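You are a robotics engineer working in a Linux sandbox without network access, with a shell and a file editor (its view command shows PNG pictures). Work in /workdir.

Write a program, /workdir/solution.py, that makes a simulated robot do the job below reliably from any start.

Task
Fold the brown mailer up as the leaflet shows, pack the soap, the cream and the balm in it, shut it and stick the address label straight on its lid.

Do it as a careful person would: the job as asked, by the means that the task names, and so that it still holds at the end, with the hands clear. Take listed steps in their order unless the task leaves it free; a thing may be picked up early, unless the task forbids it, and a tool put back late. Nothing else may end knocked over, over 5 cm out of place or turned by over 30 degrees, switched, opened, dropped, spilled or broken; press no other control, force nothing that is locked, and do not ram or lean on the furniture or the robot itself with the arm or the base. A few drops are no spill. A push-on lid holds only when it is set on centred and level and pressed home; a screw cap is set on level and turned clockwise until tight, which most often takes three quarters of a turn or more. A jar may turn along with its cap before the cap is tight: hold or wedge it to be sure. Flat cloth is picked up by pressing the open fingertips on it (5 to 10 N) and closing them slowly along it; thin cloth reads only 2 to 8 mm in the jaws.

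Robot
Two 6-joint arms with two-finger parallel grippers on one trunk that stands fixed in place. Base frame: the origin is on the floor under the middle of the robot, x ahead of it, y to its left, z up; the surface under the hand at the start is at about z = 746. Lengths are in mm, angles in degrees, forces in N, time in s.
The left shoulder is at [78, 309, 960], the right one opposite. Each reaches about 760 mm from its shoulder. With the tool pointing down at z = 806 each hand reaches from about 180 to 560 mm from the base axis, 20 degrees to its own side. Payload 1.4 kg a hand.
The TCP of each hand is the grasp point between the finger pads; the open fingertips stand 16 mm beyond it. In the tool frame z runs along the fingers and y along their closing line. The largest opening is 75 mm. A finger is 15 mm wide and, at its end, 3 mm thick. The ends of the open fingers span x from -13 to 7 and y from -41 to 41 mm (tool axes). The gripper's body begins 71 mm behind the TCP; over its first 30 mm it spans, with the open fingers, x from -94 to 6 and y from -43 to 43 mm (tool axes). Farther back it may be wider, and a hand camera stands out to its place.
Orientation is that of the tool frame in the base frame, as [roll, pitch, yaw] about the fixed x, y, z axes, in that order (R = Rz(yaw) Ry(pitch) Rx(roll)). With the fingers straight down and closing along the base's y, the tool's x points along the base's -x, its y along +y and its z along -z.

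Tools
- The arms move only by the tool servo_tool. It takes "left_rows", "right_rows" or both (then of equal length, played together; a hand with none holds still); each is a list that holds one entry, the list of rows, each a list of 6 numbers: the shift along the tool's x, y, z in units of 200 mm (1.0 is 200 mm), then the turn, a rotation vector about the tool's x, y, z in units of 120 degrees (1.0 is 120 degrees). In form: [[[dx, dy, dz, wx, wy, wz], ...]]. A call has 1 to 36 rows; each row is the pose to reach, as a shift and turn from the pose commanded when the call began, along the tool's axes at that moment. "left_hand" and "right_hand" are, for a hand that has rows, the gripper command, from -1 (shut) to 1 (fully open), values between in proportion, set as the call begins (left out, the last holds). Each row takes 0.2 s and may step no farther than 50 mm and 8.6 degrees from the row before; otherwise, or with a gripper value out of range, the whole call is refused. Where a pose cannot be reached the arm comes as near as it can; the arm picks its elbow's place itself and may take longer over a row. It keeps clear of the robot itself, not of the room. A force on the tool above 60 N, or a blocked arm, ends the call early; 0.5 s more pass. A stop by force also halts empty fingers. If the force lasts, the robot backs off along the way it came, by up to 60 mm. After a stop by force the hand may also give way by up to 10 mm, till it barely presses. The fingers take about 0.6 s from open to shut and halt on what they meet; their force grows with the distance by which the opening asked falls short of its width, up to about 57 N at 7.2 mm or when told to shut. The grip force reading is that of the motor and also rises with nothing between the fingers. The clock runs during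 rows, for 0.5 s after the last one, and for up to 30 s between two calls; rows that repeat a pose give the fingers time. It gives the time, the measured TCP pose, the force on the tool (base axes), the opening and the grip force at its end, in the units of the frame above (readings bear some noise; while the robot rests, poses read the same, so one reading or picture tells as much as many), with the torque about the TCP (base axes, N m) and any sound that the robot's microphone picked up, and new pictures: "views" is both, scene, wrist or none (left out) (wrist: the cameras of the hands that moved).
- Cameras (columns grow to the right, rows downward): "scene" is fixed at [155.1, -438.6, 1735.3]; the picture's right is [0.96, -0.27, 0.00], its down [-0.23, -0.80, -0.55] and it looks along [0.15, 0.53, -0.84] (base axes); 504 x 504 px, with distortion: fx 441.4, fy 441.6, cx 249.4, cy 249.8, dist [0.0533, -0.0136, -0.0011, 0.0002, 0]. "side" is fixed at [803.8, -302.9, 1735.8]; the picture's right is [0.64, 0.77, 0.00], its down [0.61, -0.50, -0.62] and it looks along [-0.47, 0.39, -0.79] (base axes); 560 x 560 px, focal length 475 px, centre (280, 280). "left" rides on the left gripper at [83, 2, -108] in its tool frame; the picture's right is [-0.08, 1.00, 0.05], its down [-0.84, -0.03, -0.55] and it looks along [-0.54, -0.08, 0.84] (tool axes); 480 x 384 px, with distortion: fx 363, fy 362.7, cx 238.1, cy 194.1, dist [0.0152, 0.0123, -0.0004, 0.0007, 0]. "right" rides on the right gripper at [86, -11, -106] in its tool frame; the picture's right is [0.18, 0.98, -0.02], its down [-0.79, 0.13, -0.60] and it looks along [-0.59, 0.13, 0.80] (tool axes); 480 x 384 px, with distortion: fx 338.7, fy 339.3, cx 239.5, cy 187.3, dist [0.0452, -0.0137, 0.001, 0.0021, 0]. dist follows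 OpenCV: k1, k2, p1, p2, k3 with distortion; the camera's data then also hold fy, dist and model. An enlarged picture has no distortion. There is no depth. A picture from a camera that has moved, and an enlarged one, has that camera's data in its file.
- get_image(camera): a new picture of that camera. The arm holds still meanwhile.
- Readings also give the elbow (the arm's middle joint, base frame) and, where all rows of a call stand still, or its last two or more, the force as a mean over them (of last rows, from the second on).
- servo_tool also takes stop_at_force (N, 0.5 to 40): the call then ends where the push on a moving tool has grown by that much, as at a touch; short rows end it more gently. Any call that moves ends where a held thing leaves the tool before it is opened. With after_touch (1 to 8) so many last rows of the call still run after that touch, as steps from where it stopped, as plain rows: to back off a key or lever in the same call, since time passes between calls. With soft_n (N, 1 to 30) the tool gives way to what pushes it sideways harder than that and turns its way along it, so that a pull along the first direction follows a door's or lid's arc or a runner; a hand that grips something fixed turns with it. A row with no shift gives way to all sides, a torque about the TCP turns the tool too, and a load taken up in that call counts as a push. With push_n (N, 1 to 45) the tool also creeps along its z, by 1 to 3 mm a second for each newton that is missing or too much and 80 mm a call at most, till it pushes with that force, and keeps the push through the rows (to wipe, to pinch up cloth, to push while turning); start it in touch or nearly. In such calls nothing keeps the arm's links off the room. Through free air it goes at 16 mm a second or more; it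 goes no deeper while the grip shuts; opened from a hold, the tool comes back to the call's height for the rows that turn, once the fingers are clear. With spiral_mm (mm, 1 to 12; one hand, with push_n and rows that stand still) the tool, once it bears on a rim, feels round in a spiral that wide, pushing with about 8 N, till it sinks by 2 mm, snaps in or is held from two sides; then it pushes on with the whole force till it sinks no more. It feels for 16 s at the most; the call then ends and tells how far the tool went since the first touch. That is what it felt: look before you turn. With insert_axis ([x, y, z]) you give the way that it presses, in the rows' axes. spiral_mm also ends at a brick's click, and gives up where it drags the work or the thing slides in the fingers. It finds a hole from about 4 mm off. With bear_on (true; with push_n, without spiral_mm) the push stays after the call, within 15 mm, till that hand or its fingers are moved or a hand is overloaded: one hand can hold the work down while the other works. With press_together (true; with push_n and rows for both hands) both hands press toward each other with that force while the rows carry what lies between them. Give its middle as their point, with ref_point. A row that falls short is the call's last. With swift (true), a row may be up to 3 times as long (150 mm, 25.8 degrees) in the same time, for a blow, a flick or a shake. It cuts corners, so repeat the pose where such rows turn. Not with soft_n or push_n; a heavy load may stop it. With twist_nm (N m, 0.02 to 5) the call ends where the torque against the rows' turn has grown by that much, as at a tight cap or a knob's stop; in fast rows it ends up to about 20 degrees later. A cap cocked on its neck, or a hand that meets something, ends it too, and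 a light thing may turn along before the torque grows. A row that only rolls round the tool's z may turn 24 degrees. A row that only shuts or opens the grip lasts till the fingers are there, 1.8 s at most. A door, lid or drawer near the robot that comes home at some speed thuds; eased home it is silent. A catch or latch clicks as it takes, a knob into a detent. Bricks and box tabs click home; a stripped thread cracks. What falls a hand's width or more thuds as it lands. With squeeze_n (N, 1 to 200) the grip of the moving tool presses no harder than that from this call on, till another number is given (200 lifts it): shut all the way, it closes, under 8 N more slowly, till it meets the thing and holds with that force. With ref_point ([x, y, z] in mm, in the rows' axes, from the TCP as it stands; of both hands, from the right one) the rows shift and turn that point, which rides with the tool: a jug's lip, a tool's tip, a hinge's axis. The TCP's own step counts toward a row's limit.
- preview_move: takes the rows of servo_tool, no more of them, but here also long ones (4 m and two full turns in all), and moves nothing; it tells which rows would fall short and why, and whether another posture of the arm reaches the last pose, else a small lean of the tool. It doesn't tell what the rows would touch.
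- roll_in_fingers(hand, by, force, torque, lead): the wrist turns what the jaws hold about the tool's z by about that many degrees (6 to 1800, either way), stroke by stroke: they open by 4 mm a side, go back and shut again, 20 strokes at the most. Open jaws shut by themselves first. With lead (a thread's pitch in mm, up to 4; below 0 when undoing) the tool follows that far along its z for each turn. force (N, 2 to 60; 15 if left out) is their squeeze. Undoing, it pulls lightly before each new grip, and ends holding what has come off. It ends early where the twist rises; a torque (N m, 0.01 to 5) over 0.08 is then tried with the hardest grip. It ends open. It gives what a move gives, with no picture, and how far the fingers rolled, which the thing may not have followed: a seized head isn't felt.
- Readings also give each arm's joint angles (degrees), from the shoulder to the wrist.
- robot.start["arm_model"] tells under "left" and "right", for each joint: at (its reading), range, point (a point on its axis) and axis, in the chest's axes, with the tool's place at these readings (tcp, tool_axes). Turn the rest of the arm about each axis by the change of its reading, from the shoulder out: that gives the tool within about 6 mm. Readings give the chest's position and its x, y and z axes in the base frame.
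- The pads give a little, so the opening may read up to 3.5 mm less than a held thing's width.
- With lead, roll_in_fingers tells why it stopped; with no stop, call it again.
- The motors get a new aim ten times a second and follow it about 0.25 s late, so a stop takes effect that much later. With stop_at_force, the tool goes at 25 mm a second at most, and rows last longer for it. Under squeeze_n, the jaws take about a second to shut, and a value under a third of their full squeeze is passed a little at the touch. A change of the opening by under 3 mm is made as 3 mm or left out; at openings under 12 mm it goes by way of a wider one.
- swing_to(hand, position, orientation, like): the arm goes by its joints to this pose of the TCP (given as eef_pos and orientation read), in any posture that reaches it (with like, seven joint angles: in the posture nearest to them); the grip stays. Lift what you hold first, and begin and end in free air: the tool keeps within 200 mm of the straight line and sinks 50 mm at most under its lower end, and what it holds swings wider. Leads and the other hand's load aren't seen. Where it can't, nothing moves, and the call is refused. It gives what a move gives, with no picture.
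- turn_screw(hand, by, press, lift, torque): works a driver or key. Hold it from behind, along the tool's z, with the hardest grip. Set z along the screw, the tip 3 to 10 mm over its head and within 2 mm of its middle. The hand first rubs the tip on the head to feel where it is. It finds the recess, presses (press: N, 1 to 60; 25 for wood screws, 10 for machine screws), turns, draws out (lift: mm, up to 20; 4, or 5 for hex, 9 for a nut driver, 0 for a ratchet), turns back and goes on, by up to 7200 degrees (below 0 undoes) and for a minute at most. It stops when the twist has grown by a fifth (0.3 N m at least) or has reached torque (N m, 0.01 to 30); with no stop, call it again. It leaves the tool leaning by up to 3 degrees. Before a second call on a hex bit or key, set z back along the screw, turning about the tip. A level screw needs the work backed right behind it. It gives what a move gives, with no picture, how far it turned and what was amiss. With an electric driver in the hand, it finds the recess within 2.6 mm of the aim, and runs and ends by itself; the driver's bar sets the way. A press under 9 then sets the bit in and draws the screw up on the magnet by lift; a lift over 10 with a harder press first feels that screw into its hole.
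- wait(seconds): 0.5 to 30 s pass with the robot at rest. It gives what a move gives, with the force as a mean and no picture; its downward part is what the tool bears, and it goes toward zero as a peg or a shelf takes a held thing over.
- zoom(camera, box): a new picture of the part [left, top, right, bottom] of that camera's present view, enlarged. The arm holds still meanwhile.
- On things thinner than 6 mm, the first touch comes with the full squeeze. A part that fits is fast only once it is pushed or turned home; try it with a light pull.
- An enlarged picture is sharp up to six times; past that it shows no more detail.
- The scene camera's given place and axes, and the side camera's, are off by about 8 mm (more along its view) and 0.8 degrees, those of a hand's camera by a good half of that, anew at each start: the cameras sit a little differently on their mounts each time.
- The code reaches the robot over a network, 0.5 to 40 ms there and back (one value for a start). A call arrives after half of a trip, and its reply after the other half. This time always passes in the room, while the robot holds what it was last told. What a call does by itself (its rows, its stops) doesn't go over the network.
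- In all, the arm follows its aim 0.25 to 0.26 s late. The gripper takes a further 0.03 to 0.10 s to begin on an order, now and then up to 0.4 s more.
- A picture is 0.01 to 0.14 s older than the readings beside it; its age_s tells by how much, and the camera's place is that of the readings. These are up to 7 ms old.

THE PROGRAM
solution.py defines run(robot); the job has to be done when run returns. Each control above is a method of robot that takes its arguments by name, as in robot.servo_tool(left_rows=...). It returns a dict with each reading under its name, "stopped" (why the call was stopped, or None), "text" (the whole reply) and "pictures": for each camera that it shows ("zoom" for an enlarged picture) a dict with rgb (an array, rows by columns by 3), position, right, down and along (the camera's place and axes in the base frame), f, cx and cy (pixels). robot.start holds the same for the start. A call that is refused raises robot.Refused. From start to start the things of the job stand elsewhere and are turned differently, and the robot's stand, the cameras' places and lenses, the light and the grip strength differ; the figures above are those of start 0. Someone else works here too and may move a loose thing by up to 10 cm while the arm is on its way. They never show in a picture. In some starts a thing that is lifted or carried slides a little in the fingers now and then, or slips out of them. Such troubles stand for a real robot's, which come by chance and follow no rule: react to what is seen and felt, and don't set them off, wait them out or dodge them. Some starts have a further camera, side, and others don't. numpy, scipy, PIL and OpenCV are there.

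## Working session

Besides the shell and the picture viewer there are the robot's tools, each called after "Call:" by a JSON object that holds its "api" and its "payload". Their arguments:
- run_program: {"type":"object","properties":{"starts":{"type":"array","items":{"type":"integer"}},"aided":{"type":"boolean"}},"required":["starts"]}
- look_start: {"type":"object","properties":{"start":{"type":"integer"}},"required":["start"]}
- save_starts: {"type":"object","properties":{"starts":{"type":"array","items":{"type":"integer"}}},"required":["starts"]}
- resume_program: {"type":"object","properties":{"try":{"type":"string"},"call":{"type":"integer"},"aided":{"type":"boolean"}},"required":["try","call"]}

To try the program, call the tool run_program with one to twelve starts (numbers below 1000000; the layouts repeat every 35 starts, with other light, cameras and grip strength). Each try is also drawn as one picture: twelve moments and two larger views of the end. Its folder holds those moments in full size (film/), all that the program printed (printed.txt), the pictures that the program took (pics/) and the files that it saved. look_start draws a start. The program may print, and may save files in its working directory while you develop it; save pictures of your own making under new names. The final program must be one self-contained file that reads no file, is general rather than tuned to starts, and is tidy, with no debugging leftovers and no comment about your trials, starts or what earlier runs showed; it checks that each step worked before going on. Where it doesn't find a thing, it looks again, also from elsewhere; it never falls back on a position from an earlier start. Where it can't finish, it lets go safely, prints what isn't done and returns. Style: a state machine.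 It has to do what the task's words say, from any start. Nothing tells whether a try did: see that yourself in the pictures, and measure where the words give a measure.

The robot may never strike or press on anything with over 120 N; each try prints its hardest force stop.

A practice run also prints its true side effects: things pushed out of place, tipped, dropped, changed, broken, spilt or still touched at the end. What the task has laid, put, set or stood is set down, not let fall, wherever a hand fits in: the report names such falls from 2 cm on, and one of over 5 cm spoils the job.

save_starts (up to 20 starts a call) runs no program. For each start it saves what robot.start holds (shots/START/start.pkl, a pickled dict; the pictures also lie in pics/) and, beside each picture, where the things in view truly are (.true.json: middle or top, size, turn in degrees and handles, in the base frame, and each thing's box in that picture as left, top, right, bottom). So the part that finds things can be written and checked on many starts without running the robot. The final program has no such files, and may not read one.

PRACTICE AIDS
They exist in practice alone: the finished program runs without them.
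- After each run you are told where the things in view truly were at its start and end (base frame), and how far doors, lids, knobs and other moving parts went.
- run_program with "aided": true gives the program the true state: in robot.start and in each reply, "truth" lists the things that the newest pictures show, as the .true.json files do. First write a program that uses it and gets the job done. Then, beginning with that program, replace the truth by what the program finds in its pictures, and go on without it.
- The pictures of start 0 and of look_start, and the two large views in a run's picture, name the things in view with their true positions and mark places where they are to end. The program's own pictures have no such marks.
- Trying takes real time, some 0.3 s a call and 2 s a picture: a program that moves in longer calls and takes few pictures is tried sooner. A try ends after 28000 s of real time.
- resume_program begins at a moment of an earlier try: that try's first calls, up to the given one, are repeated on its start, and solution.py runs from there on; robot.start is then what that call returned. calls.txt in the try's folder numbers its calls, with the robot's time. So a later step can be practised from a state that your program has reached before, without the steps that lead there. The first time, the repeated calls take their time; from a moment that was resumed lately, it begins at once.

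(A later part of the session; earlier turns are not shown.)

```bash
cd /workdir && cat src/g_sight.py
```

```text
from f_moves import *  # DEV


# ---------------------------------------------------------------- finding things
# Colours are taken relative to the blank's brown, which cancels each camera's cast.

BOARD, CARTON_HEIGHT, FEEDER_HEIGHT = 6.0, 18.5, 75.0
CARTONS = {"cream": vec(97, 30), "balm": vec(70, 22), "soap": vec(82, 48)}
LABEL = vec(57, 38, 0)
CORNERS = np.array([(x, y, z) for x in (1, -1) for y in (1, -1) for z in (1, -1)], float)


def corners(block):
    return apply(block.place, CORNERS * block.half)


def coloured(view, tint, name, brightness=0.25):
    """The pixels that have this thing's colour."""
    light, red, yellow = np.moveaxis(cv2.GaussianBlur(view.layers, (0, 0), 0.7) - tint, -1, 0)
    mask = {"soap": (red < -0.35) & (yellow > -0.18), "cream": (yellow < -0.42) & (red < -0.22), "balm": red > 0.13,
            "paper": (light > brightness) & (yellow < -0.1) & (np.abs(red + 0.16) < 0.1)}[name]
    return (mask & (view.free > 0.99)).astype(np.uint8)


def patches(mask, link):
    """Convex outlines of the largest patches in a mask; gaps up to link pixels are bridged."""
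    count, labels = cv2.connectedComponents(cv2.dilate(mask, np.ones((link, link))))
    sizes = np.bincount(labels[mask > 0], minlength=count)
    return [cv2.convexHull(np.argwhere((labels == i) & (mask > 0))[:, ::-1].astype(np.float32))[:, 0]
            for i in np.argsort(-sizes)[:3] if sizes[i] > 60]


def white_patches(view, tint, link):
    """Outlines of white patches, the brightest first."""
    for brightness in (0.6, 0.42, 0.25, 0.1):
        yield from patches(cv2.morphologyEx(coloured(view, tint, "paper", brightness), cv2.MORPH_OPEN, np.ones((3, 3))), link)


def fit_carton(view, tint, name, floor=BOARD):
    """The carton, flat or on its side, whose outline matches a patch of its colour, if one shows whole."""
    clear = cv2.erode(view.free, np.ones((5, 5)), borderValue=0)
    ways = np.array([polar(1, a) for a in range(0, 360, 10)]).T
    length, broad = CARTONS[name]
    for hull in patches(coloured(view, tint, name), 9):
        if sample(clear, hull).min() < 0.99:
            continue
        for width, height in ((broad, CARTON_HEIGHT), (CARTON_HEIGHT, broad)):
            def carton(x):
                return Block(placed(*x[:3], floor + height / 2), vec(*x[3:], height) / 2)

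            flat = view.on_plane(hull, view.pose, floor + height / 2)
            middle, size, yaw = cv2.minAreaRect(flat[:, :2].astype(np.float32))
            reach = (hull @ ways).max(0) + 1.3
            fit = least_squares(lambda x: (view.project(corners(carton(x)), view.pose) @ ways).max(0) - reach,
                                np.r_[middle, yaw + 90 * (size[1] > size[0]), length, width], loss="soft_l1", max_nfev=30)
            if (np.abs(fit.x[3:] - (length, width)) < 3 + 0.15 * vec(length, width)).all() and fit.fun.std() < 2:
                return carton(fit.x)
    return None


def fit_board(view, cartons):
    """The board under the cartons: the rectangle round them that stands out best from the table."""
    free = view.free.copy()
    for carton in cartons:
        cv2.fillConvexPoly(free, cv2.convexHull(view.project(corners(carton), view.pose).astype(np.int32)), 0)
    free, red = cv2.erode(free, np.ones((11, 11)), borderValue=0), cv2.GaussianBlur(view.layers[..., 1], (0, 0), 1.5)
    middle, steps = np.mean([c.place[:2, 3] for c in cartons], 0), np.arange(-200, 201, 2.0)

    def span(yaw, length, width):
        px = view.project(apply(placed(*middle, yaw), plan_grid((-200, -width / 3), (201, width / 3), 2, BOARD)), view.pose)
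        rise = (np.clip(np.gradient(sample(red, px), axis=1), -0.02, 0.02) * (sample(free, px) > 0.99)).sum(0)
        size, centre = steps - steps[:, None], (steps + steps[:, None]) / 2
        score = rise[:, None] - rise - 0.1 * ((size / length - 1) / 0.09) ** 4 - 0.1 * (centre / 60) ** 2
        score -= 10 * sum(np.abs((c.place[:2, 3] - middle) @ polar(1, yaw) - centre) > size / 2 - 10 for c in cartons)
        return score.max(), centre.flat[score.argmax()], size.flat[score.argmax()] / 2

    fits = {yaw: np.array([span(yaw, 272, 150), span(yaw + 90, 150, 272)]).T for yaw in range(0, 180, 2)}
    yaw = max(fits, key=lambda k: fits[k][0].sum())
    return Block(placed(*middle, yaw) @ frame(p=(*fits[yaw][1], 0)), vec(*fits[yaw][2], BOARD - 4))


def label_rim():
    """Points along the label's edges and their outward normals, in the label's frame."""
    parts = [(LABEL * (n + k * np.cross(EZ, n)), n) for n in (EX, -EX, EY, -EY) for k in np.linspace(-0.85, 0.85, 18)]
    return map(np.array, zip(*parts))


def fit_label(view, tint, plane):
    """The label's place, if it shows lying about in this plane."""
    points, normals = label_rim()
    for hull in white_patches(view, tint, 3):
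        middle, size, yaw = cv2.minAreaRect(view.on_plane(hull, inv(plane) @ view.pose, 0)[:, :2].astype(np.float32))
        if np.abs(np.sort(size) - 2 * LABEL[1::-1] - 4).max() > 20:
            continue
        place = plane @ placed(*middle, wrap(yaw + 90 * (size[1] > size[0]), 180))

        def measure(x, spread):
            px, outside = (view.project(apply(place @ placed(*x), p), view.pose) for p in (points, points + normals))
            across = unit(outside - px)
            offsets, values, free = profiles(view, px, across, np.ceil(2.5 * spread + 3))
            white = np.exp(values[..., 0] - tint[0]) - 2 * values[..., 2]
            fall = -ndimage.gaussian_filter1d(white, 1.5, axis=1, order=1) * ndimage.minimum_filter1d(free, 9, axis=1)
            offset, strength = peaks(offsets, fall / 0.06, spread)
            found = px + offset[:, None] * across
            return (lambda y: ((view.project(apply(place @ placed(*y), points), view.pose) - found) * across).sum(1),
                    np.clip(strength - 0.4, 0, 1))

        x, _, misfit, weight = refine(np.zeros(4), (20, 20, 15, 2), measure, (10, 7, 5, 3, 2, 1.5))
        if ((np.abs(misfit) < 2) & (weight > 0)).mean() > 0.65:
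            return Block(place @ placed(*x), LABEL)
    return None


def fit_leaflet(view, tint, beyond):
    """A block for the leaflet's stand: its foot is the near edge of a large white patch."""
    clear = cv2.erode(view.free, np.ones((5, 5)), borderValue=0)
    for hull in white_patches(view, tint, 7):
        rim = np.vstack([np.linspace(a, b, 2 + int(np.linalg.norm(b - a) / 3)) for a, b in zip(hull, np.roll(hull, 1, 0))])
        rim = view.on_plane(rim[(view.rays(rim, view.pose)[:, 2] < -0.2) & (sample(clear, rim) > 0.99)], view.pose, 0)
        if cv2.contourArea(hull) < 8000 or not len(rim) or rim[:, 0].min() < beyond:
            continue
        turned = {yaw: rim @ rot(EZ, yaw) for yaw in range(-24, 25)}
        feet = {yaw: p[p[:, 0] < p[:, 0].min() + 5] for yaw, p in turned.items()}
        lengths = {yaw: 8 * len(np.unique(foot[:, 1] // 8)) for yaw, foot in feet.items()}
        yaw = max(lengths, key=lengths.get)
        if lengths[yaw] > 140:
            return Block(placed(0, 0, yaw) @ frame(p=feet[yaw].mean(0) + 98 * EX), vec(100, 300, 220))
    return None


class Looker(Mover):
    """Finds things with the hands' cameras, from one viewpoint after another."""

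    def views(self, hand, spots):
        """Pictures of each (points, way toward the camera, distance) that the hand can look at."""
        for points, way, distance in spots:
            try:
                view = self.peer(hand, self.lookout(hand, points, vec(*way), distance))
            except Failure as trouble:
                note("no view:", trouble)  # TRACE
                continue
            yield view

    def beside(self, side):
        """Spots that cover the table on one side of the mailer."""
        x, y = self.place[:2, 3]
        return [(CORNERS * (110, 110, 0) + ((x + 420) / 2 + dx, 0.6 * y + SIGN[side] * dy, 20), (-0.15 - dx / 400, 0, 1), 440)
                for dx, dy in ((0, 390), (90, 330), (-80, 470), (80, 500), (-80, 300), (0, 560), (150, 420), (0, 220))]

    def around(self, block, distance):
        """Spots for a close look at a thing, and for wider ones in case it has been moved."""
        return [(corners(block) + (dx, dy, 0), (-0.15, -dy / 300, 1), k * distance)
                for dx, dy, k in ((0, 0, 1), (0, 0, 1.6), (50, 60, 1.6), (-50, -60, 1.6))]

    def spot_cartons(self, view):
        """Note the cartons that show whole in this view, and give their names."""
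        tint, board, found = self.arms["left"].tint, self.obstacles.get("board"), set()
        for name in set(CARTONS) - set(self.packed):
            carton = fit_carton(view, tint, name)
            if carton and board and box_distance(carton.place[:3, 3] * (1, 1, 0), *board) > 10:
                carton = fit_carton(view, tint, name, 0)
            if carton:
                self.goods[name] = self.obstacles[name] = carton
                found.add(name)
                check(self, name, carton)  # TRACE
        return found

    def find_cartons(self, names, spots):
        """Look at the spots in turn, and straight at any carton of which only a part shows."""
        missing = set(names)
        for view in self.views("left", spots):
            missing -= self.spot_cartons(view)
            for name in sorted(missing):
                for hull in patches(coloured(view, self.arms["left"].tint, name), 9)[:name in missing]:
                    glimpse = Block(frame(p=view.on_plane(hull, view.pose, CARTON_HEIGHT).mean(0)), vec(70, 70, 0))
                    for closer in self.views("left", self.around(glimpse, 340)[:1]):
                        missing -= self.spot_cartons(closer)
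            if not missing:
                return
        raise Failure(f"the {' and the '.join(sorted(missing))} cannot be found")

    def lies_inside(self, name):
        """Whether a look into the open box shows this carton."""
        inside = Block(self.place @ frame(p=(0, 0, HEIGHT / 2)), vec(DEPTH, WIDTH, HEIGHT / 2))
        spots = [(corners(inside), self.place[:3, :3] @ way, 330) for way in ((-0.25, 0.1, 1), (0, 0.4, 1))]
        for view in self.views("left", spots):
            px = np.argwhere(coloured(view, self.arms["left"].tint, name))[:, ::-1].astype(float)
            points = view.on_plane(px, view.pose, HEIGHT / 2) if len(px) else np.zeros((0, 3))
            distances = np.linalg.norm(points - view.pose[:3, 3], axis=1)[box_distance(points, *inside) < 5]
            note("inside", name, ((distances / view.f[0]) ** 2).sum() / CARTONS[name].prod())  # TRACE
            if ((distances / view.f[0]) ** 2).sum() > 0.2 * CARTONS[name].prod():
                return True
        return False

    def find_board(self):
        cartons = list(self.goods.values())
        whole = Block(frame(p=np.mean([c.place[:3, 3] for c in cartons], 0)), vec(120, 120, 0))
        view = next(self.views("left", self.around(whole, 440)), None) or self.rig.picture("left")
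        self.obstacles["board"] = fit_board(view, cartons)
        check(self, "order board", self.obstacles["board"])  # TRACE

    def find_label(self, spots):
        for view in self.views("right", spots):
            label = fit_label(view, self.arms["right"].tint, frame(p=FEEDER_HEIGHT * EZ))
            if label:
                self.label = self.obstacles["label"] = label
                self.obstacles["feeder"] = Block(label.place @ frame(p=(28, 0, -40)), vec(58, 60, 37))
                self.obstacles["right"] = Block(placed(400, label.place[1, 3] - 430, 0), vec(400, 300, 85))
                check(self, "address label", label)  # TRACE
                return
        raise Failure("the label cannot be found")

    def find_leaflet(self, hand):
        rear = apply(self.place, cut_edges({})[0])[:, 0].max()
        middle = vec(max(rear, 620), self.place[1, 3] / 2, 0)
        spots = [(middle + CORNERS * (50, 170, 0) + (dx, dy, 0), (-1, 0.3 * SIGN[hand], 1.3), 480)
                 for dx, dy in ((80, 0), (140, 0), (80, -120), (80, 120))]
        for view in self.views(hand, spots):
            leaflet = fit_leaflet(view, self.arms[hand].tint, rear - 90)
            if leaflet:
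                self.obstacles["leaflet"] = leaflet
                note("leaflet", apply(leaflet.place, (-100, 0, 0)), heading_of(leaflet.place), "rear", rear)  # TRACE
                return
        raise Failure("the leaflet cannot be found")

    def sighting(self, view, hands, doubt):
        """The view's edges, apart from where these arms are in the picture."""
        for arm in (self.arms[hand] for hand in hands):
            centres, radii, _ = body_spheres(arm, arm.pose, arm.opening)
            radii = radii + 3 + 20 * (radii > 35)
            for px, radius, depth in zip(view.project(centres, view.pose), radii, apply(inv(view.pose), centres)[:, 2]):
                if depth > radius:
                    cv2.circle(view.free, (int(px[0]), int(px[1])), int(radius * view.f[0] / depth), 0, -1)
        return Sighting(view, doubt)

    def overviews(self, points):
        return [self.sighting(self.rig.close_up(camera, points), HANDS, 1.0) for camera in self.trusted]

    def doubts(self):
        """How far (degrees) each fold may be from what is expected."""
        doubts = {n: 40 if self.shaken or abs(a - self.seen_angles[n]) > 8 else 3.5 for n, a in self.angles.items()}
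        for side in self.walls:
            doubts.update({n: 1.5 for n in PANELS if n.startswith(side) and "wing" not in n}, front=1, back=1)
        doubts["bottom"] *= self.angles["bottom"] > 1 or self.seen_angles["bottom"] > 1
        return doubts

    def check_blank(self):
        """The blank must have lain still while it served as the cameras' measure."""
        seen = Estimate(self.place, self.angles, dict.fromkeys(PANELS, 0), self.overviews(apply(self.place, 1.1 * cut_edges({})[0])))
        if seen.fit().share() < 0.55 or steps_between(self.place, seen.place, 3, 1.5) > 1:
            raise Failure("the blank has been moved")

    def seek_mailer(self):
        """Search widely for a mailer that is not where it was thought to be."""
        for hand in HANDS:
            if hand not in self.holds:
                self.park(hand)
        count = steps_between(self.seen_place, self.place, 70, 25)
        guesses = [blend(self.seen_place, self.place, (i + 0.5) / count) for i in range(count)]
        sightings = self.overviews(guesses[count // 2][:3, 3] + 420 * CORNERS * (1, 1, 0))
        self.place = max((Estimate(guess, self.angles, self.doubts(), sightings).seek_place(132, 4, 36, 3)
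                          for guess in guesses), key=Estimate.merit).place
        note("sought", self.place[:2, 3], heading_of(self.place))  # TRACE

    def glance(self, hand, changes):
        """Measure these folds while the hands stay where they are."""
        angles = self.shape(changes)
        doubts = {n: 15 if n in changes else float(n != "bottom") for n in PANELS}
        sightings = [self.sighting(self.rig.picture(hand), [other(hand)], 2.0)]
        begin_look(self); DEV["first"] -= 1  # TRACE
        seen = Estimate(self.place, angles, doubts, sightings + self.overviews(apply(self.place, 1.15 * cut_edges(angles)[0]))).fit()
        end_look(self, hand, tuple(changes), seen); note("glance", seen.vague().any(), tr("lid", "tuck flap"))  # TRACE
        return seen if seen.share() > 0.5 and not seen.vague().any() else None

    def look(self, hand, *panels):
        """Measure the mailer's place and folds. This hand looks from more sides until it is sure of these panels."""
        sightings, best = [], None
        begin_look(self)  # TRACE
        for x, y in ((-0.5, 0.7), (-0.9, 0.1), (0.2, 0.7), (-0.2, -0.2)):
            rims = [apply(self.panel(n), np.pad(PANELS[n].outline, ((0, 0), (0, 1)))) for n in ("bottom", "front", *panels)]
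            spot = np.vstack(rims), self.place[:3, :3] @ (x, SIGN[hand] * y, 1), 330
            sightings += [self.sighting(view, [other(hand)], 2.0) for view in self.views(hand, [spot])]
            overviews = self.overviews(apply(self.place, 1.15 * np.vstack([cut_edges(a)[0] for a in (self.angles, self.seen_angles)])))
            fits = []
            for angles in (self.angles, self.seen_angles):
                fits.append(Estimate(self.place, angles, self.doubts(), sightings + overviews).fit())
                if fits[0].sound or max(abs(self.angles[n] - self.seen_angles[n]) for n in PANELS) < 12:
                    break
            best = max(fits, key=Estimate.merit)
            if best.share() < 0.55:
                note("lost", best.share())  # TRACE
                sightings, best = [], None
                self.seek_mailer()
            elif sightings and not best.vague()[np.isin(NAMES, panels)].any():
                break
        end_look(self, hand, panels, best)  # TRACE
        if best is None:
            raise Failure("the mailer cannot be made out")
        if self.grasp is not None:
            self.grasp = inv(best.place) @ self.place @ self.grasp
        self.place = self.seen_place = best.place
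        self.angles, self.seen_angles, self.shaken = best.angles, best.angles, False
```

```bash
cd /workdir && python3 tools/calls.py 082_start192 497 510 right; for r in 184 185 194; do tools/nn 082_start$r 'label pinched' 3; done; ls runs/082_start192/ runs/082_start192/pics | tail -50; cat tools/show.py
```

```text
497 servo r at [-338 -326  156] goal [-337 -325  159] w 0.0 g 44 F [0 1 0] 61/33/-135   
499 servo r at [-377 -318   72] goal [-379 -318   74] w 27.9 g 0 F [-3  2  1] 138/55/55   
500 servo r at [-365 -326   88] goal [-367 -325   88] w 27.9 g 0 F [ 1 -1 -1] 138/55/55   
501 servo r at [-365 -326   89] goal [-367 -325   88] w 0.0 g 57 F [-1 -2  0] 138/56/55   
502 servo r at [-384 -315  106] goal [-386 -314  107] w 28.2 g 0 F [ 0  0 -1] 138/56/55   
505 servo r at [-384 -315  106] goal [-386 -314  107] w 28.2 g 0 F [1 0 0] 138/56/55   
506 servo r at [-384 -315  106] goal [-386 -314  107] w 28.2 g 0 F [ 1  1 -1] 138/56/55   
507 servo r at [-384 -316  107] goal [-386 -314  107] w 36.0 g 0 F [ 1  0 -1] 138/56/55   
508 servo r at [-417 -216  196] goal [-418 -216  198] w 0.0 g 54 F [-4  1 -2] 114/5/99   
509 servo r at [-102  -68  173] goal [-101  -68  175] w 0.0 g 55 F [-2  0 -1] -104/22/-171   
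480 label pinched r at [-273.4 -405. 89.8] err [0.2 -1.2 1.1] F [0.6 -1. -0.4] w 0.3 
481 == stick 
485 look [0.2 -0. -0.1] 80%/3 1s
525 label pinched r at [71.2 -342.7 88.6] err [-2.7 -2.8 -1.1] F [-0.2 -0.2 -0.7] w 0.3 
526 == stick 
530 look [0.7 0.1 0.3] 85%/3 OFF [2.4 0.5 -0.1] 1s
482 label pinched r at [-372. -238. 91.4] err [0.5 -1.1 2.8] F [-0.2 -0.3 -0.3] w 0.2 
483 == stick 
487 look [-0.3 1. -0.2] 76%/3 WRONG tuck 96/88 1s
581_right.json
581_right.png
583_right.json
583_right.png
585_right.json
585_right.png
587_right.json
587_right.png
590_right.json
590_right.png
592_right.json
592_right.png
593_zoom.json
593_zoom.png
594_zoom.json
594_zoom.png
600_left.json
600_left.png
601_zoom.json
601_zoom.png
602_zoom.json
602_zoom.png
604_right.json
604_right.png
606_right.json
606_right.png
608_right.json
608_right.png
610_right.json
610_right.png
612_right.json
612_right.png
614_right.json
614_right.png
616_right.json
616_right.png
618_right.json
618_right.png
620_right.json
620_right.png
622_right.json
622_right.png
624_right.json
624_right.png
627_right.json
627_right.png
628_zoom.json
628_zoom.png
629_zoom.json
629_zoom.png
"""show.py [run] [-c cols] [-s scale] [-n from to] [-k cams]: contact sheet of a run's pictures"""
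import sys,glob,pickle,cv2,numpy as np,argparse
sys.path.insert(0,'/workdir/tools')
from sheet import sheet
p=argparse.ArgumentParser(); p.add_argument('run',nargs='?'); p.add_argument('-c',type=int,default=3); p.add_argument('-s',type=int,default=420); p.add_argument('-n',type=int,nargs=2,default=(0,99999)); p.add_argument('-i',type=int,nargs='*'); p.add_argument('-k',default='')
a=p.parse_args()
run=sorted(glob.glob('/workdir/runs/'+(a.run or '')+'*'))[-1]
ims=[]
for e in pickle.load(open(run+'/log.pkl','rb')):
    for c,pic in e['reply'].get('pictures',{}).items():
        if a.n[0]<=e['n']<=a.n[1] and (not a.k or c in a.k) and (not a.i or e['n'] in a.i):
            im=pic['rgb']; k=a.s/im.shape[1]; im=cv2.resize((255*np.clip(im/np.percentile(im,99.5),0,1)**.75).astype(np.uint8),None,fx=k,fy=k,interpolation=cv2.INTER_AREA if k<1 else cv2.INTER_CUBIC)
            cv2.putText(im,'%d %s'%(e['n'],c),(4,16),0,.5,(0,255,255),1); ims.append(im)
print(run,len(ims)); ims=ims or [__import__('numpy').zeros((20,20,3),'uint8')]; sheet(ims,min(a.c,len(ims)),'/workdir/view/a.png')
```

```bash
cd /workdir && python3 - <<'E'
import pickle
log=pickle.load(open('runs/082_start192/log.pkl','rb'))
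for e in log:
    if 495<=e['n']<=520: print(e['n'], e.get('name'), list(e['reply'].get('pictures',{})), e['reply'].get('right_grip_width'), e['reply'].get('right_grip_force'), e['reply'].get('stopped'), [ (t['name'],t.get('middle') or t.get('top')) for t in e['reply'].get('truth',[]) if 'address' in t['name']] if isinstance(e['reply'].get('truth'),list) else '')
E
ls runs/082_start192/pics | wc -l; sed -n 497,515p runs/082_start192/calls.txt | cut -c1-200
```

```text
495 None ['zoom'] None None None [('address label', None)]
496 None ['zoom'] None None None [('address label', None)]
497 None [] 0.0 43.6 None [('address label', None)]
498 None ['right'] None None None [('address label', None)]
499 None [] 27.9 0.1 None [('address label', None)]
500 None [] 27.9 0.0 None [('address label', None)]
501 None [] 0.0 56.6 None [('address label', None)]
502 None [] 28.2 0.0 None [('address label', None)]
503 None ['zoom'] None None None [('address label', None)]
504 None ['zoom'] None None None [('address label', None)]
505 None [] 28.2 0.2 None [('address label', None)]
506 None [] 28.2 0.0 None [('address label', None)]
507 None [] 36.0 0.1 None [('address label', None)]
508 None [] 0.0 54.3 None [('address label', None)]
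509 None [] 0.0 55.2 None [('address label', None)]
510 None ['right'] None None None [('address label', None)]
511 None ['zoom'] None None None [('address label', None)]
512 None ['zoom'] None None None [('address label', None)]
513 None [] 0.0 54.2 None [('address label', None)]
514 None ['right'] None None None [('address label', None)]
515 None [] 0.0 55.2 None [('address label', None)]
516 None ['right'] None None None [('address label', None)]
517 None [] 0.0 54.5 None [('address label', None)]
518 None ['right'] None None None [('address label', None)]
519 None [] 0.0 54.3 None [('address label', None)]
520 None ['right'] None None None [('address label', None)]
352
497 964.9 s servo_tool
498 965.0 s get_image
499 973.1 s servo_tool
500 974.4 s servo_tool
501 976.1 s servo_tool
502 978.3 s servo_tool
503 978.3 s zoom
504 978.3 s zoom
505 979.7 s servo_tool
506 980.6 s servo_tool
507 982.0 s servo_tool
508 985.0 s servo_tool
509 988.8 s servo_tool
510 988.9 s get_image
511 989.0 s zoom
512 989.1 s zoom
513 994.7 s servo_tool
514 994.7 s get_image
515 996.5 s servo_tool
```

```bash
cd /workdir && python3 - <<'E'
import pickle
log=pickle.load(open('runs/082_start192/log.pkl','rb'))
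for e in log:
    if 498<=e['n']<=516 or 536<=e['n']<=543: print(e['n'], [ {k:v for k,v in t.items() if k not in('box','name')} for t in e['reply'].get('truth',[]) if 'address' in t['name']])
E
python3 tools/show.py 082_start192 -c 3 -s 400 -i 498 510 514
```

```text
498 [{'centre': [401.0, -457.0, 832.0], 'size': [76.0, 114.0, 0.0], 'yaw': -75.0, 'tilt': 0, 'foot_top_z': [831.0, 832.0]}]
499 [{'centre': [401.0, -457.0, 832.0], 'size': [76.0, 114.0, 0.0], 'yaw': -75.0, 'tilt': 0, 'foot_top_z': [831.0, 832.0]}]
500 [{'centre': [401.0, -456.0, 836.0], 'size': [76.0, 114.0, 0.0], 'yaw': -75.0, 'tilt': 0, 'foot_top_z': [831.0, 841.0]}]
501 [{'centre': [405.0, -456.0, 843.0], 'size': [76.0, 114.0, 0.0], 'yaw': -75.0, 'tilt': 0, 'foot_top_z': [831.0, 854.0]}]
502 [{'centre': [381.0, -461.0, 845.0], 'size': [76.0, 114.0, 0.0], 'yaw': -76.0, 'tilt': 14, 'foot_top_z': [831.0, 858.0]}]
503 [{'centre': [381.0, -461.0, 845.0], 'size': [76.0, 114.0, 0.0], 'yaw': -76.0, 'tilt': 14, 'foot_top_z': [831.0, 858.0]}]
504 [{'centre': [381.0, -461.0, 845.0], 'size': [76.0, 114.0, 0.0], 'yaw': -76.0, 'tilt': 14, 'foot_top_z': [831.0, 858.0]}]
505 [{'centre': [381.0, -461.0, 845.0], 'size': [76.0, 114.0, 0.0], 'yaw': -76.0, 'tilt': 14, 'foot_top_z': [831.0, 858.0]}]
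506 [{'centre': [381.0, -461.0, 845.0], 'size': [76.0, 114.0, 0.0], 'yaw': -76.0, 'tilt': 14, 'foot_top_z': [831.0, 858.0]}]
507 [{'centre': [380.0, -461.0, 843.0], 'size': [76.0, 114.0, 0.0], 'yaw': -76.0, 'tilt': 12, 'foot_top_z': [831.0, 855.0]}]
508 [{'centre': [247.0, -423.0, 900.0], 'size': [76.0, 114.0, 0.0], 'yaw': -36.0, 'tilt': 89, 'foot_top_z': [841.0, 960.0]}]
509 [{'centre': [357.0, -84.0, 878.0], 'size': [76.0, 114.0, 0.0], 'yaw': 56.0, 'tilt': 74, 'foot_top_z': [824.0, 933.0]}]
510 [{'centre': [357.0, -84.0, 878.0], 'size': [76.0, 114.0, 0.0], 'yaw': 56.0, 'tilt': 74, 'foot_top_z': [824.0, 933.0]}]
511 [{'centre': [357.0, -84.0, 878.0], 'size': [76.0, 114.0, 0.0], 'yaw': 56.0, 'tilt': 74, 'foot_top_z': [824.0, 933.0]}]
512 [{'centre': [357.0, -84.0, 878.0], 'size': [76.0, 114.0, 0.0], 'yaw': 56.0, 'tilt': 74, 'foot_top_z': [824.0, 933.0]}]
513 [{'centre': [374.0, -478.0, 875.0], 'size': [76.0, 114.0, 0.0], 'yaw': 86.0, 'tilt': 81, 'foot_top_z': [810.0, 941.0]}]
514 [{'centre': [374.0, -478.0, 875.0], 'size': [76.0, 114.0, 0.0], 'yaw': 86.0, 'tilt': 81, 'foot_top_z': [810.0, 941.0]}]
515 [{'centre': [370.0, -474.0, 1012.0], 'size': [76.0, 114.0, 0.0], 'yaw': 86.0, 'tilt': 97, 'foot_top_z': [945.0, 1080.0]}]
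516 [{'centre': [370.0, -474.0, 1012.0], 'size': [76.0, 114.0, 0.0], 'yaw': 86.0, 'tilt': 97, 'foot_top_z': [945.0, 1080.0]}]
536 [{'centre': [327.0, -222.0, 1020.0], 'size': [76.0, 114.0, 0.0], 'yaw': -77.0, 'tilt': 76, 'foot_top_z': [956.0, 1084.0]}]
537 [{'centre': [327.0, -222.0, 1020.0], 'size': [76.0, 114.0, 0.0], 'yaw': -77.0, 'tilt': 76, 'foot_top_z': [956.0, 1084.0]}]
538 [{'centre': [327.0, -222.0, 1020.0], 'size': [76.0, 114.0, 0.0], 'yaw': -77.0, 'tilt': 76, 'foot_top_z': [956.0, 1084.0]}]
539 [{'centre': [327.0, -222.0, 1020.0], 'size': [76.0, 114.0, 0.0], 'yaw': -77.0, 'tilt': 76, 'foot_top_z': [956.0, 1084.0]}]
540 [{'centre': [327.0, -222.0, 1020.0], 'size': [76.0, 114.0, 0.0], 'yaw': -77.0, 'tilt': 76, 'foot_top_z': [956.0, 1084.0]}]
541 [{'centre': [276.0, -215.0, 800.0], 'size': [76.0, 114.0, 0.0], 'yaw': -102.0, 'tilt': 50, 'foot_top_z': [757.0, 844.0]}]
542 []
543 []
/workdir/runs/082_start192 3
```

View /workdir/view/a.png

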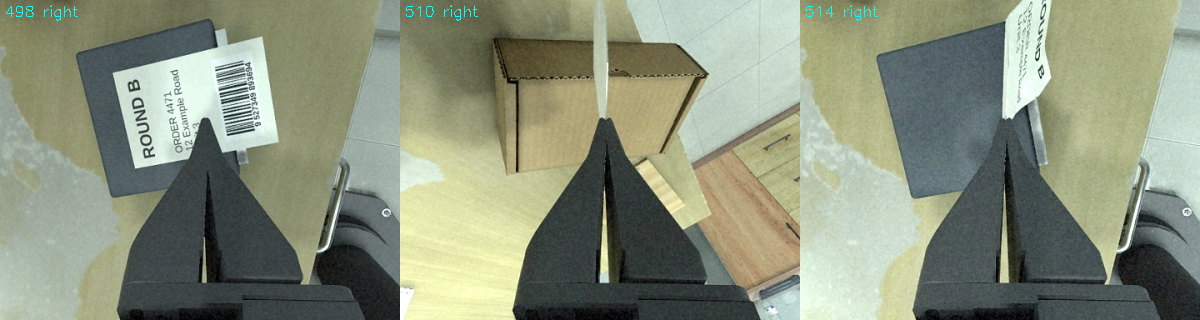

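```bash
cd /workdir && python3 - <<'E'
import sys; sys.path.insert(0,'tools')
from ed import *
sub('m_label','''    def has_label(self):
        """Whether the right hand's shut fingers are kept apart by a sheet of paper."""
        return 0.05 < self.arms["right"].opening < 2

''','')
sub('m_label','''        if not self.has_label():
            self.rig.line(hand, [under[-1], self.at_feeder(*grip, tilt, opening, 13, 3), above], 40, opening)
            raise Failure("the label is not in the fingers")
''','')
sub('m_label','''                if steps_between(np.eye(4), slip, 7, 3) > 1:
                    return inv(pose) @ sheet @ inv(sheet @ slip) @ pose
                break
        return np.eye(4)
''','''                slipped = steps_between(np.eye(4), slip, 7, 3) > 1
                return inv(pose) @ sheet @ inv(sheet @ slip) @ pose if slipped else np.eye(4)
        if self.arms["right"].opening < 0.05:
            del self.burdens["right"]
            raise Failure("the label is neither seen nor felt in the fingers")
        return np.eye(4)
''')
sub('m_label','''        if not self.has_label():
            del self.burdens["right"]
            raise Failure("the label has slipped out of the fingers")
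''','')
E
grep -n has_label src/*.py; cat src/j_pack.py; grep -h "inside" runs/08[02]_*/notes.txt | awk '{print $3, $4}' | sort | awk '{a[$1]=a[$1]" "$2} END{for(k in a) print k, a[k]}'; tools/nn 082_start193 'CHECKPOINT pick balm' 14
```

```text
from i_sides import *  # DEV


# ---------------------------------------------------------------- the goods

SQUEEZE = {"cream": 4, "balm": 4, "soap": 7}
# Each lies across the box: how far back, and how the hand is rolled to clear the walls and the lid.
BERTHS = {"cream": (14, -8), "balm": (-18, -1), "soap": (-4, -6)}
GRIP_HEIGHT = 6
# What a hand carries: the poses that would put it back, and how it is held.
Burden = namedtuple("Burden", "way_back grip")


class Packer(SideFolder):

    def pick(self, name):
        """Take a carton across its width, slowly and lightly."""
        hand, arm, carton = "left", self.arms["left"], self.goods[name]
        width = 2 * carton.half[1]
        opening = min(width + 18, 75)

        def at(flip, lean, roll):
            axes = rot(EX, roll) @ rot(EY, lean) @ leaning(0, 0, 0)
            return carton.place @ placed(0, 0, flip) @ tip_pose((0, 0, GRIP_HEIGHT - carton.half[2]), axes)

        options = [(abs(b - 20) / 60 + abs(r) / 15, (f, b, r))
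                   for f in (0, 180) for b in range(5, 51, 5) for r in range(-24, 25, 6)]
        del self.obstacles[name]
        try:
            flip, lean, roll = self.choose(hand, options, [(at, self.angles, opening)])
        finally:
            self.obstacles[name] = carton
        pose = at(flip, lean, roll)
        above = self.within_reach(hand, shifted(backed(pose, 25), 15 * EZ))
        self.go(hand, above, opening, [pose], 40)
        self.rig.grip(hand, 0, 9, squeeze_n=SQUEEZE[name])
        st(self, "gripped " + name, hand); note(lab(name))  # TRACE
        if abs(arm.opening - width) > 2 + width / 2:
            self.rig.line(hand, [pose, pose, above], 60, opening)
            raise Failure(f"the {name} is not in the fingers")
        del self.obstacles[name]
        reach = carton.half[0] - carton.half[1]
        arm.load = [(*p, np.hypot(*carton.half[1:]) + 3)
                    for p in apply(inv(pose) @ carton.place, np.linspace(-reach * EX, reach * EX, 4))]
        self.burdens[hand] = Burden([above, pose], lean)
        self.rig.line(hand, [above], 60)
        self.check_carton(name)

    def check_carton(self, name):
        if self.arms["left"].opening < 10:
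            self.unload("left", 0)
            raise Failure(f"the {name} has slipped out of the fingers")

    def unload(self, hand, opening):
        del self.burdens[hand]
        self.arms[hand].load = []
        self.rig.grip(hand, opening, 3, squeeze_n=200)

    def put_back(self, hand):
        above, pose = self.burdens[hand].way_back
        self.go(hand, above, None, [pose], 40)
        self.unload(hand, self.arms[hand].opening + 14)
        self.rig.line(hand, [above], 60)

    def stow(self, name):
        """Set the carton down in the box. The soap lies on the other two."""
        hand, arm = "left", self.arms["left"]
        floor = THICK + (name == "soap") * CARTON_HEIGHT
        u, roll = BERTHS[name]
        axes = rot(EX, roll) @ rot(EY, self.burdens[hand].grip) @ leaning(0, 0, 0)
        pose = self.place @ placed(u, 0, 90) @ tip_pose((0, 0, floor + GRIP_HEIGHT), axes)
        above = shifted(pose, (HEIGHT + 30 - floor) * (EZ + math.tan(math.radians(roll)) * self.place[:3, 0]))
        self.go(hand, above, None, [above] * 6)
        st(self, "above", hand); note(lab(name))  # TRACE
        self.check_carton(name)
        self.shove(hand, [shifted(pose, 10 * EZ), pose, pose, pose], [-k * EZ for k in (0, 0, 1.5, 1.5)], 50)
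        st(self, "down", hand); note(lab(name))  # TRACE
        if arm.pose[2, 3] > pose[2, 3] + 16:
            self.rig.line(hand, [above], 80)
            raise Failure(f"the {name} does not go down into the box")
        self.unload(hand, arm.opening + 7)
        self.rig.line(hand, [above], 80)
        st(self, "out", hand); note(lab(name))  # TRACE
inside  balm balm balm balm balm balm balm balm balm balm balm balm balm cream cream cream cream cream cream cream cream cream cream cream cream cream cream cream cream cream soap soap soap soap soap soap soap soap soap soap soap soap soap
318 == pick balm 
320 found balm [527.8 381.7] err [-0.2 0.2 -0.2 0.4] [-0.1 0.7]
322 gripped balm l at [373.6 224.6 9.3] err [-1.6 0.1 -2.7] F [-0.9 -0.1 0.1] w 0.0 
322 [535.0, 466.0, 764.0] 99.0 0 [754.0, 774.0]
323 FAILURE the balm is not in the fingers ['state_pick', 'pick']
329 == pick balm 
333 look [0.1 -0.4 0.] 82%/3 2s
335 inside balm 0.30
335 == packed balm 
335 == pick soap 
337 found soap [465.9 540.3] err [-1.1 0.8 0.8 0.6] [-1.6 -0.2]
339 gripped soap l at [429. 386.9 8.8] err [-1.2 1. -3.2] F [0.7 0. 0.4] w 49.1 
339 [467.0, 530.0, 764.0] 106.0 0 [754.0, 773.0]
340 == stow soap 
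```

```bash
cd /workdir && grep -h " inside " runs/08[02]_*/notes.txt | awk '{print $(NF-1), $NF}' | sort | awk '{a[$1]=a[$1]" "$2} END{for(k in a) print k, a[k]}'; grep " inside " runs/08[02]_*/notes.txt | head -3; cat tools/data.py; python3 - <<'E'
import pickle
log=pickle.load(open('/workdir/runs/082_start193/log.pkl','rb'))
for e in log:
    if 317<=e['n']<=323: print(e['n'], e['reply'].get('left_eef_pos'), [ (t['centre'],t['yaw']) for t in e['reply'].get('truth',[]) if 'balm' in t['name']])
E
```

```text
balm  0.30 0.65 0.70 0.70 0.73 0.80 0.84 0.84 0.86 0.88 0.90 0.96 1.21
cream  0.00 0.00 0.00 0.00 0.31 0.32 0.37 0.42 0.43 0.44 0.45 0.46 0.48 0.51 0.52 0.54 0.57
soap  0.35 0.35 0.36 0.37 0.40 0.40 0.40 0.42 0.42 0.43 0.45 0.46 0.50
runs/080_start176/notes.txt:[309 596s] inside cream 0.57
runs/080_start176/notes.txt:[330 638s] inside balm 0.90
runs/080_start176/notes.txt:[348 680s] inside soap 0.36
"""offline access to logged pictures with the program's own classes"""
import sys,pickle,os,glob,numpy as np,json,time
sys.path.insert(0,'/workdir/tools')
from sheet import sheet
src='\n'.join(l for f in sorted(glob.glob('/workdir/src/[a-z]_*.py')) for l in open(f).read().split('\n') if not l.endswith('# DEV'))
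open('/tmp/all.py','w').write(src); G={'__name__':'sol','CHECKPOINT':''}; exec(compile(src,'/tmp/all.py','exec'),G)
globals().update({k:v for k,v in G.items() if k!='__name__'}); thaw=G['_thaw']
def load(run): return pickle.load(open(glob.glob(f'/workdir/runs/{run}')[0]+'/log.pkl','rb'))
def job_of(run,k=0,cls='Labeller'):
    f=sorted(glob.glob(f'/workdir/runs/{run}/ck_*.pkl'),key=lambda f:int(f.split('_')[-1][:-4]))[k]
    c=G.get('Job',G[cls]); job=c.__new__(c); job.__dict__.update(thaw(pickle.load(open(f,'rb'))[1])); job.arms=job.rig.arms; return job
def view_of(job,e):
    for h,a in job.arms.items(): a.q,a.slack,a.opening=e['q'][h]
    (c,p),=e['reply']['pictures'].items()
    if c in HANDS: return c,job.arms[c].view(p)
    v=View(p); c=min(e['fixed'],key=lambda k:np.linalg.norm(e['fixed'][k][:2,3]-v.pose[:2,3])); v.pose=job.rig.fixed[c].pose; return c,v
def pics(L): return [e for e in L if e['reply'].get('pictures')]
def all_truth(L):
    T={}
    for e in L:
        for t in e['reply'].get('truth',[]): T.setdefault(t['name'],t)
    return T
def work_from_true(job,T):
    m=T['brown mailer']; return job.place@inv(placed(*m['centre'][:2],m['yaw']+90,m['centre'][2]-1.5))
317 [330.0, -43.2, 962.0] [([529.0, 373.0, 764.0], 99.0)]
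318 None [([529.0, 373.0, 764.0], 99.0)]
319 [498.0, 373.0, 885.3] [([529.0, 373.0, 764.0], 99.0)]
320 None [([529.0, 373.0, 764.0], 99.0)]
321 [528.8, 378.4, 775.5] [([536.0, 466.0, 764.0], 99.0)]
322 [527.2, 377.0, 772.8] [([535.0, 466.0, 764.0], 99.0)]
323 [527.1, 388.4, 812.9] [([535.0, 466.0, 764.0], 99.0)]
```

```bash
cd /workdir && export OMP_NUM_THREADS=1 && python3 - <<'E'
import sys; sys.path.insert(0,'tools')
from data import *
import re
for run in sorted(glob.glob('runs/08[02]_*')):
    r=run.split('/')[-1]
    ns=[(int(m[1]),m[2]) for m in re.finditer(r'\[(\d+) \d+s\] inside (\w+)',open(run+'/notes.txt').read())]
    if not ns: continue
    L=load(r); job=job_of(r,-1); out=[]
    for n,name in ns:
        if name=='soap': continue
        e=[e for e in L if e['n']==n][0]; c,v=view_of(job,e)
        light,red,yellow=np.moveaxis(cv2.GaussianBlur(v.layers,(0,0),0.7)-job.arms['left'].tint,-1,0)
        ok=v.free>0.99
        out.append(name[0]+str([int(((red>t)&ok).sum()) for t in (0.13,0.18,0.22,0.26)]))
    print(r,*out)
E
```

```text
080_start176 c[456, 105, 51, 24] b[1312, 865, 727, 597]
080_start179 c[1264, 246, 48, 8] b[2601, 1450, 1115, 876]
080_start180 c[132, 4, 1, 0] b[1801, 1403, 1212, 990]
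080_start181 c[252, 46, 23, 11] b[1341, 961, 845, 718]
080_start182 c[28, 5, 1, 0] b[983, 761, 538, 319]
080_start183 c[116, 0, 0, 0] b[1210, 914, 788, 596]
082_start184 c[266, 32, 9, 6] b[1558, 1102, 964, 827]
082_start185 c[225, 56, 9, 5] c[1204, 143, 24, 8] c[649, 158, 99, 74] c[685, 84, 46, 21] c[196, 61, 11, 4] b[1804, 1363, 1161, 975]
082_start188 c[456, 165, 114, 88] b[1657, 1198, 1025, 849]
082_start190 c[180, 26, 6, 0] b[1437, 1155, 1011, 829]
082_start192 c[292, 21, 5, 0] b[2383, 1680, 1481, 1323]
082_start193 c[457, 26, 1, 0] b[542, 28, 8, 5]
082_start194 c[395, 6, 0, 0] b[1071, 704, 585, 424]
```

```bash
cd /workdir && tools/nn 082_start185 'CHECKPOINT pick cream' 36; sed -n 1,183p src/e_survey.py
```

```text
323 == pick cream box[375, -23, 751] yaw40
325 found soap [497.2 430.3] err [5. 0.6 -1.2 -1.3] [0.1 -1.8]
325 found cream [427.1 385.1] err [4. 0.5 -1.2 -0.4] [-0.7 0.7]
327 gripped cream l at [297.6 287.4 25.2] err [-8.3 2.9 13.2] F [-1.8 -1.5 12.2] w 26.5 
327 [415.0, 421.0, 766.0] 89.0 1 [756.0, 776.0]
328 == stow cream 
330 above l at [0.3 1.8 97.9] err [-1. 1.8 -1.1] F [0.1 -0.1 0.4] w 0.0 
330 [415.0, 421.0, 766.0] 89.0 0 [756.0, 776.0]
331 FAILURE the cream has slipped out of the fingers ['state_stow', 'stow', 'check_carton']
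337 == stow cream 
341 look [-0.1 -0.1 -0.1] 83%/3 2s
343 inside cream 0.00
345 inside cream 0.00
345 == pick cream 
347 inside cream 0.00
349 inside cream 0.00
351 found balm [376.3 358.4] err [3.8 0.7 -0.2 0.3] [0.2 -0.3]
351 found soap [497.5 429.5] err [4.2 -0.3 -1.2 -1.] [0.1 -2.1]
353 found soap [496.7 428.3] err [3.4 -1.4 -1.2 -1.] [0.6 -2.]
355 found balm [373.7 356.9] err [1.3 -0.8 -0.2 0.] [1.3 -0.1]
355 found soap [495.3 428.] err [2. -1.8 -1.2 -0.4] [0.5 -2.3]
355 found cream [415.9 412.9] err [1.4 -1.5 -1.2 -0.5] [-1.6 -0.]
357 found balm [375.9 358.7] err [3.4 1. -0.2 0.4] [0.3 -0.6]
357 found cream [418. 414.9] err [3.5 0.5 -1.2 -0.3] [-1.2 -0.2]
359 gripped cream l at [317.4 314.3 9.7] err [-1.1 0.9 -2.3] F [-0.4 -0.2 0.3] w 27.9 
359 [414.0, 421.0, 766.0] 90.0 0 [756.0, 776.0]
360 == stow cream 
362 above l at [-0.3 3.2 96.3] err [-1.6 3.2 -2.7] F [0.4 -0.1 -0.1] w 27.9 
362 [373.0, -23.0, 852.0] -49.0 8 [840.0, 864.0]
363 down l at [12.3 2.7 6.9] err [-1.7 2.7 -2.1] F [-2.8 2.6 3.9] w 27.9 
363 [384.0, -14.0, 764.0] -49.0 7 [753.0, 775.0]
365 out l at [1.2 1.1 99.7] err [-0.1 1.1 0.7] F [-3.1 3. -1.1] w 35.0 box[375, -24, 751] yaw40
365 [385.0, -14.0, 763.0] -49.0 0 [753.0, 772.0]
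369 look [-0.3 -0.6 0.] 82%/3 1s
371 inside cream 0.48
371 == packed cream 
from d_plan import *  # DEV


# ---------------------------------------------------------------- the bench

def other(hand):
    return HANDS[1 - HANDS.index(hand)]


class Bench:
    """What is known of the table, and the moves that any step may use."""

    def __init__(self, robot):
        self.rig = Rig(robot)
        self.arms = self.rig.arms
        self.place = self.seen_place = None
        self.angles, self.seen_angles = dict.fromkeys(PANELS, 0.0), dict.fromkeys(PANELS, 0.0)
        self.walls, self.shaken, self.trusted = [], False, []
        self.obstacles = {}
        self.holds, self.grasp = {}, None
        self.goods, self.packed, self.burdens, self.label = {}, [], {}, None

    def boxes(self):
        """Place and half sizes of all that the hands keep clear of, the robot's own plate included."""
        left, right = (apply(arm.foot(arm.errors), arm.chain.points[0]) for arm in self.arms.values())
        x, y, z = (left + right) / 2
        turn = math.degrees(math.atan2(right[0] - left[0], left[1] - right[1]))
        return [(placed(x, y, turn, z - 74), vec(112, 424, 30)), *self.obstacles.values()]

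    def room(self, hand, poses, opening=0.0):
        """Per pose, the room (mm) to the table, each thing on it, the other arm and the joints' ends.

        The fingertips' room to the mailer is also given by itself, as they may stand astride a wall.
        """
        arm, mate = self.arms[hand], self.arms[other(hand)]
        centres, radii, margin = body_spheres(arm, poses, opening, True)
        theirs, their_radii, _ = body_spheres(mate, mate.pose, mate.opening)
        free = [centres[..., 2]] + [box_distance(centres, place, half) for place, half in self.boxes()]
        if self.place is not None:
            card = card_distance(centres, self.place, self.angles)
            free += [card, card + 100 * (radii > 4)]
        return np.stack([(f - radii).min(-1) for f in free]
                        + [6 * margin, sphere_gap(centres, radii, theirs, their_radii) - 10,
                           plate_gap(arm, arm.posture(poses)[0], opening)], -1)

    def route(self, hand, target, opening):
        """Row poses through free air to the target; it goes over or round what is in the way."""
        arm = self.arms[hand]
        start = arm.goal
        ends = np.minimum(12.0, self.room(hand, [start, target], opening) - 1.5)

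        def spare(poses):
            away = np.array([np.linalg.norm(poses[:, :3, 3] - p[:3, 3], axis=1) for p in (start, target)])
            need = np.minimum(12.0, np.min(ends[:, None] + 0.1 * np.maximum(away - 60, 0)[..., None], 0))
            return (self.room(hand, poses, opening) - need).min(-1)

        for height, back in ((0, 0), (50, 0), (100, 0), (0, 70), (160, 0), (130, 70), (220, 0), (200, 100), (280, 0)):
            exits = [backed(p, back) for p in (start, target)]
            over = [shifted(p, EZ * max(0, height - apply(p, TIP)[2])) for p in exits]
            stops = [start, *(self.within_reach(hand, p) for p in (exits[0], *over, exits[1])), target]
            path = [p for a, b in zip(stops, stops[1:]) if np.abs(gap(a, b)).max() > 0.05
                    for p in self.rig.sweep(hand, a, b)] or [target]
            fine = np.array([blend(a, b, s) for a, b in zip([start] + path, path) for s in (0.25, 0.5, 0.75, 1)])
            if spare(fine).min() >= 0:
                return path
        corners = search_way(*arm.posture([start, target])[0], lambda q: spare(arm.poses(q)) >= 0)
        note("search", hand, corners is not None and len(corners), ends.min(1), ends.argmin(1))  # TRACE
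        if corners is None:
            raise Failure(f"there is no free way for the {hand} hand")
        path = [start]
        for a, b in zip(corners, corners[1:]):
            leg = arm.poses(joint_line(a, b))
            for pose, after in zip(leg, leg[1:]):
                if steps_between(path[-1], after, 40, 7) > 1:
                    path.append(pose)
            path += [leg[-1]] * 2
        return path[1:-2] + [target]

    def within_reach(self, hand, pose):
        arm = self.arms[hand]
        for _ in range(6):
            q = arm.posture(pose)[0]
            if q[2] > 0:
                break
            pose = shifted(pose, 25 * unit((apply(arm.stand, arm.chain.points[0]) - pose[:3, 3]) * vec(1, 1, 0)))
        if arm.chain.margin(q) > 3:
            return pose
        return arm.true_pose(np.clip(q, arm.chain.low + 3, arm.chain.high - 3), 0.0)

    def go(self, hand, target, grip=None, then=(), speed=60):
        """Travel to the target, then on along straight lines through the poses in then."""
        arm = self.arms[hand]
        target = arm.relaxed(target, 2)
        path = self.route(hand, target, max(arm.opening, grip or 0))
        if grip is not None and grip < arm.opening - 6 and self.room(hand, arm.goal, 0).min() < 12:
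            # The fingers may still be astride something: they shut once they are away from it.
            self.rig.play({hand: path})
            path = [target] * 2
        if then:
            path += [target] + through(target, then, speed)
        self.rig.play({hand: path}, None if grip is None else {hand: grip})

    def peer(self, hand, pose):
        """The hand camera's picture from this pose, once the arm has come to rest."""
        self.go(hand, pose, 0, [pose])
        return self.rig.picture(hand)

    def rest_pose(self, hand):
        return self.arms[hand].true_pose(vec(-35, -8, 112, 68, 90, 0), 0.0)

    def park(self, hand):
        self.go(hand, self.rest_pose(hand), 0)

    def make_way(self, hand):
        """The other hand draws back, unless it holds the mailer."""
        mate = other(hand)
        if mate not in self.holds and steps_between(self.arms[mate].goal, self.rest_pose(mate), 20, 10) > 1:
            self.park(mate)

    def find_blank(self):
        """Place the flat blank by the fixed cameras, and those cameras by the blank."""
        found = {}
        for camera in self.rig.fixed:
            view = self.rig.picture(camera)
            ahead = placed(400, 0, 0)
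            place, _ = search_blank(view, inv(ahead) @ view.pose, (200, 300), np.arange(-180, 180, 3), 5)
            place = ahead @ place
            view = self.rig.close_up(camera, apply(place, cut_edges({})[0] * 1.08))
            place = place @ search_blank(view, inv(place) @ view.pose, (24, 24), np.arange(-4, 4.1), 2)[0]
            seen, _, good, share = fit_camera(view, inv(place) @ view.pose, {}, [25, 25, 15, 1, 1, 2],
                                              [6, 4, 3, 2, 1.5, 1.2])
            note("blank", camera, good, share, place[:2, 3])  # TRACE
            if good > 130 and share > 0.35:
                found[camera] = (good, place, seen)
        if not found:
            return False
        self.place = self.seen_place = max(found.values(), key=lambda f: f[0])[1]
        for camera, (_, _, seen) in found.items():
            self.rig.fixed[camera].pose = self.place @ seen
        self.trusted = list(found)
        return True

    def sight_blank(self, hand, view, wide):
        """Measure the hand camera's pose against the flat blank and keep it for the arm's calibration."""
        arm = self.arms[hand]
        pose = inv(self.place) @ view.pose
        if wide:
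            pose = inv(search_blank(view, pose, (70, 70), np.arange(-10.5, 10.6, 1.5), 3)[0]) @ pose
        seen, info, good, share = fit_camera(view, pose, {}, [30, 30, 30, 5, 5, 5], [8, 6, 4, 3, 2, 1.5, 1.2])
        note("sight", hand, good, share, gap(inv(self.place) @ arm.pose, seen @ inv(arm.eye())))  # TRACE
        if good < 60 or share < 0.62:
            return not wide and self.sight_blank(hand, view, True)
        spread = 3 * np.linalg.inv(info + 1e-6 * np.eye(6)) + np.diag([0.3] * 3 + [0.05] * 3) ** 2
        arm.sights.append((arm.q, arm.slack, self.place, seen, np.linalg.cholesky(np.linalg.inv(spread)).T))
        return True

    def calibrate(self, hand):
        """Look at the blank from many sides, to learn where this hand truly is."""
        arm, s = self.arms[hand], SIGN[hand]
        views, arm.sights = [], []
        for x, y, z, heading, tilt, spin in (
                (-20, 90, 190, 0, 0, 180), (0, 110, 140, 90, 20, 120), (30, 130, 100, 90, 10, 75),
                (60, 120, 80, 80, 40, 170), (-30, 150, 80, 90, 50, 215), (-20, 60, 90, 100, 40, 270),
                (-50, 0, 110, 180, 35, 260), (20, -40, 120, 0, 0, 225), (-60, -70, 100, 270, 15, 170),
                (-60, 40, 90, 190, 40, 90), (110, 60, 110, 180, 25, 100), (60, 40, 100, 20, 20, 165),
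                (-80, 80, 75, 0, 15, 190)):
            tip = self.place[:3, 3] + vec(x, s * y, z)
            options = [tip_pose(tip, leaning(s * heading, tilt * k, s * (180 + (spin - 180) * k)))
                       for k in (1, 0.85, 0.7, 0.5, 0.3)] + [tip_pose(tip, leaning(s * 150, 25, s * 170))]
            usable = np.flatnonzero(self.room(hand, options).min(-1) > 20)
            if not len(usable):
                continue
            views.append(self.peer(hand, options[usable[0]]))
            if len(views) in (3, 8):
                arm.trace_fingers(views)
            if self.sight_blank(hand, views[-1], len(arm.sights) < 5):
                misfit = arm.calibrate()
        if len(arm.sights) < 6 or np.median(misfit) > 4:
            raise Failure(f"the {hand} hand's camera does not make out the blank")
        card = apply(self.place, plan_grid((-100, -80), (220, 80), 10, THICK))
        pixels = [(view, view.project(card, view.pose)) for view in views]
        arm.tint = np.median(np.vstack([sample(v.layers, px)[sample(v.free, px) > 0.99] for v, px in pixels]), 0)
        note("calibrated", hand, misfit, arm.errors)  # TRACE
```

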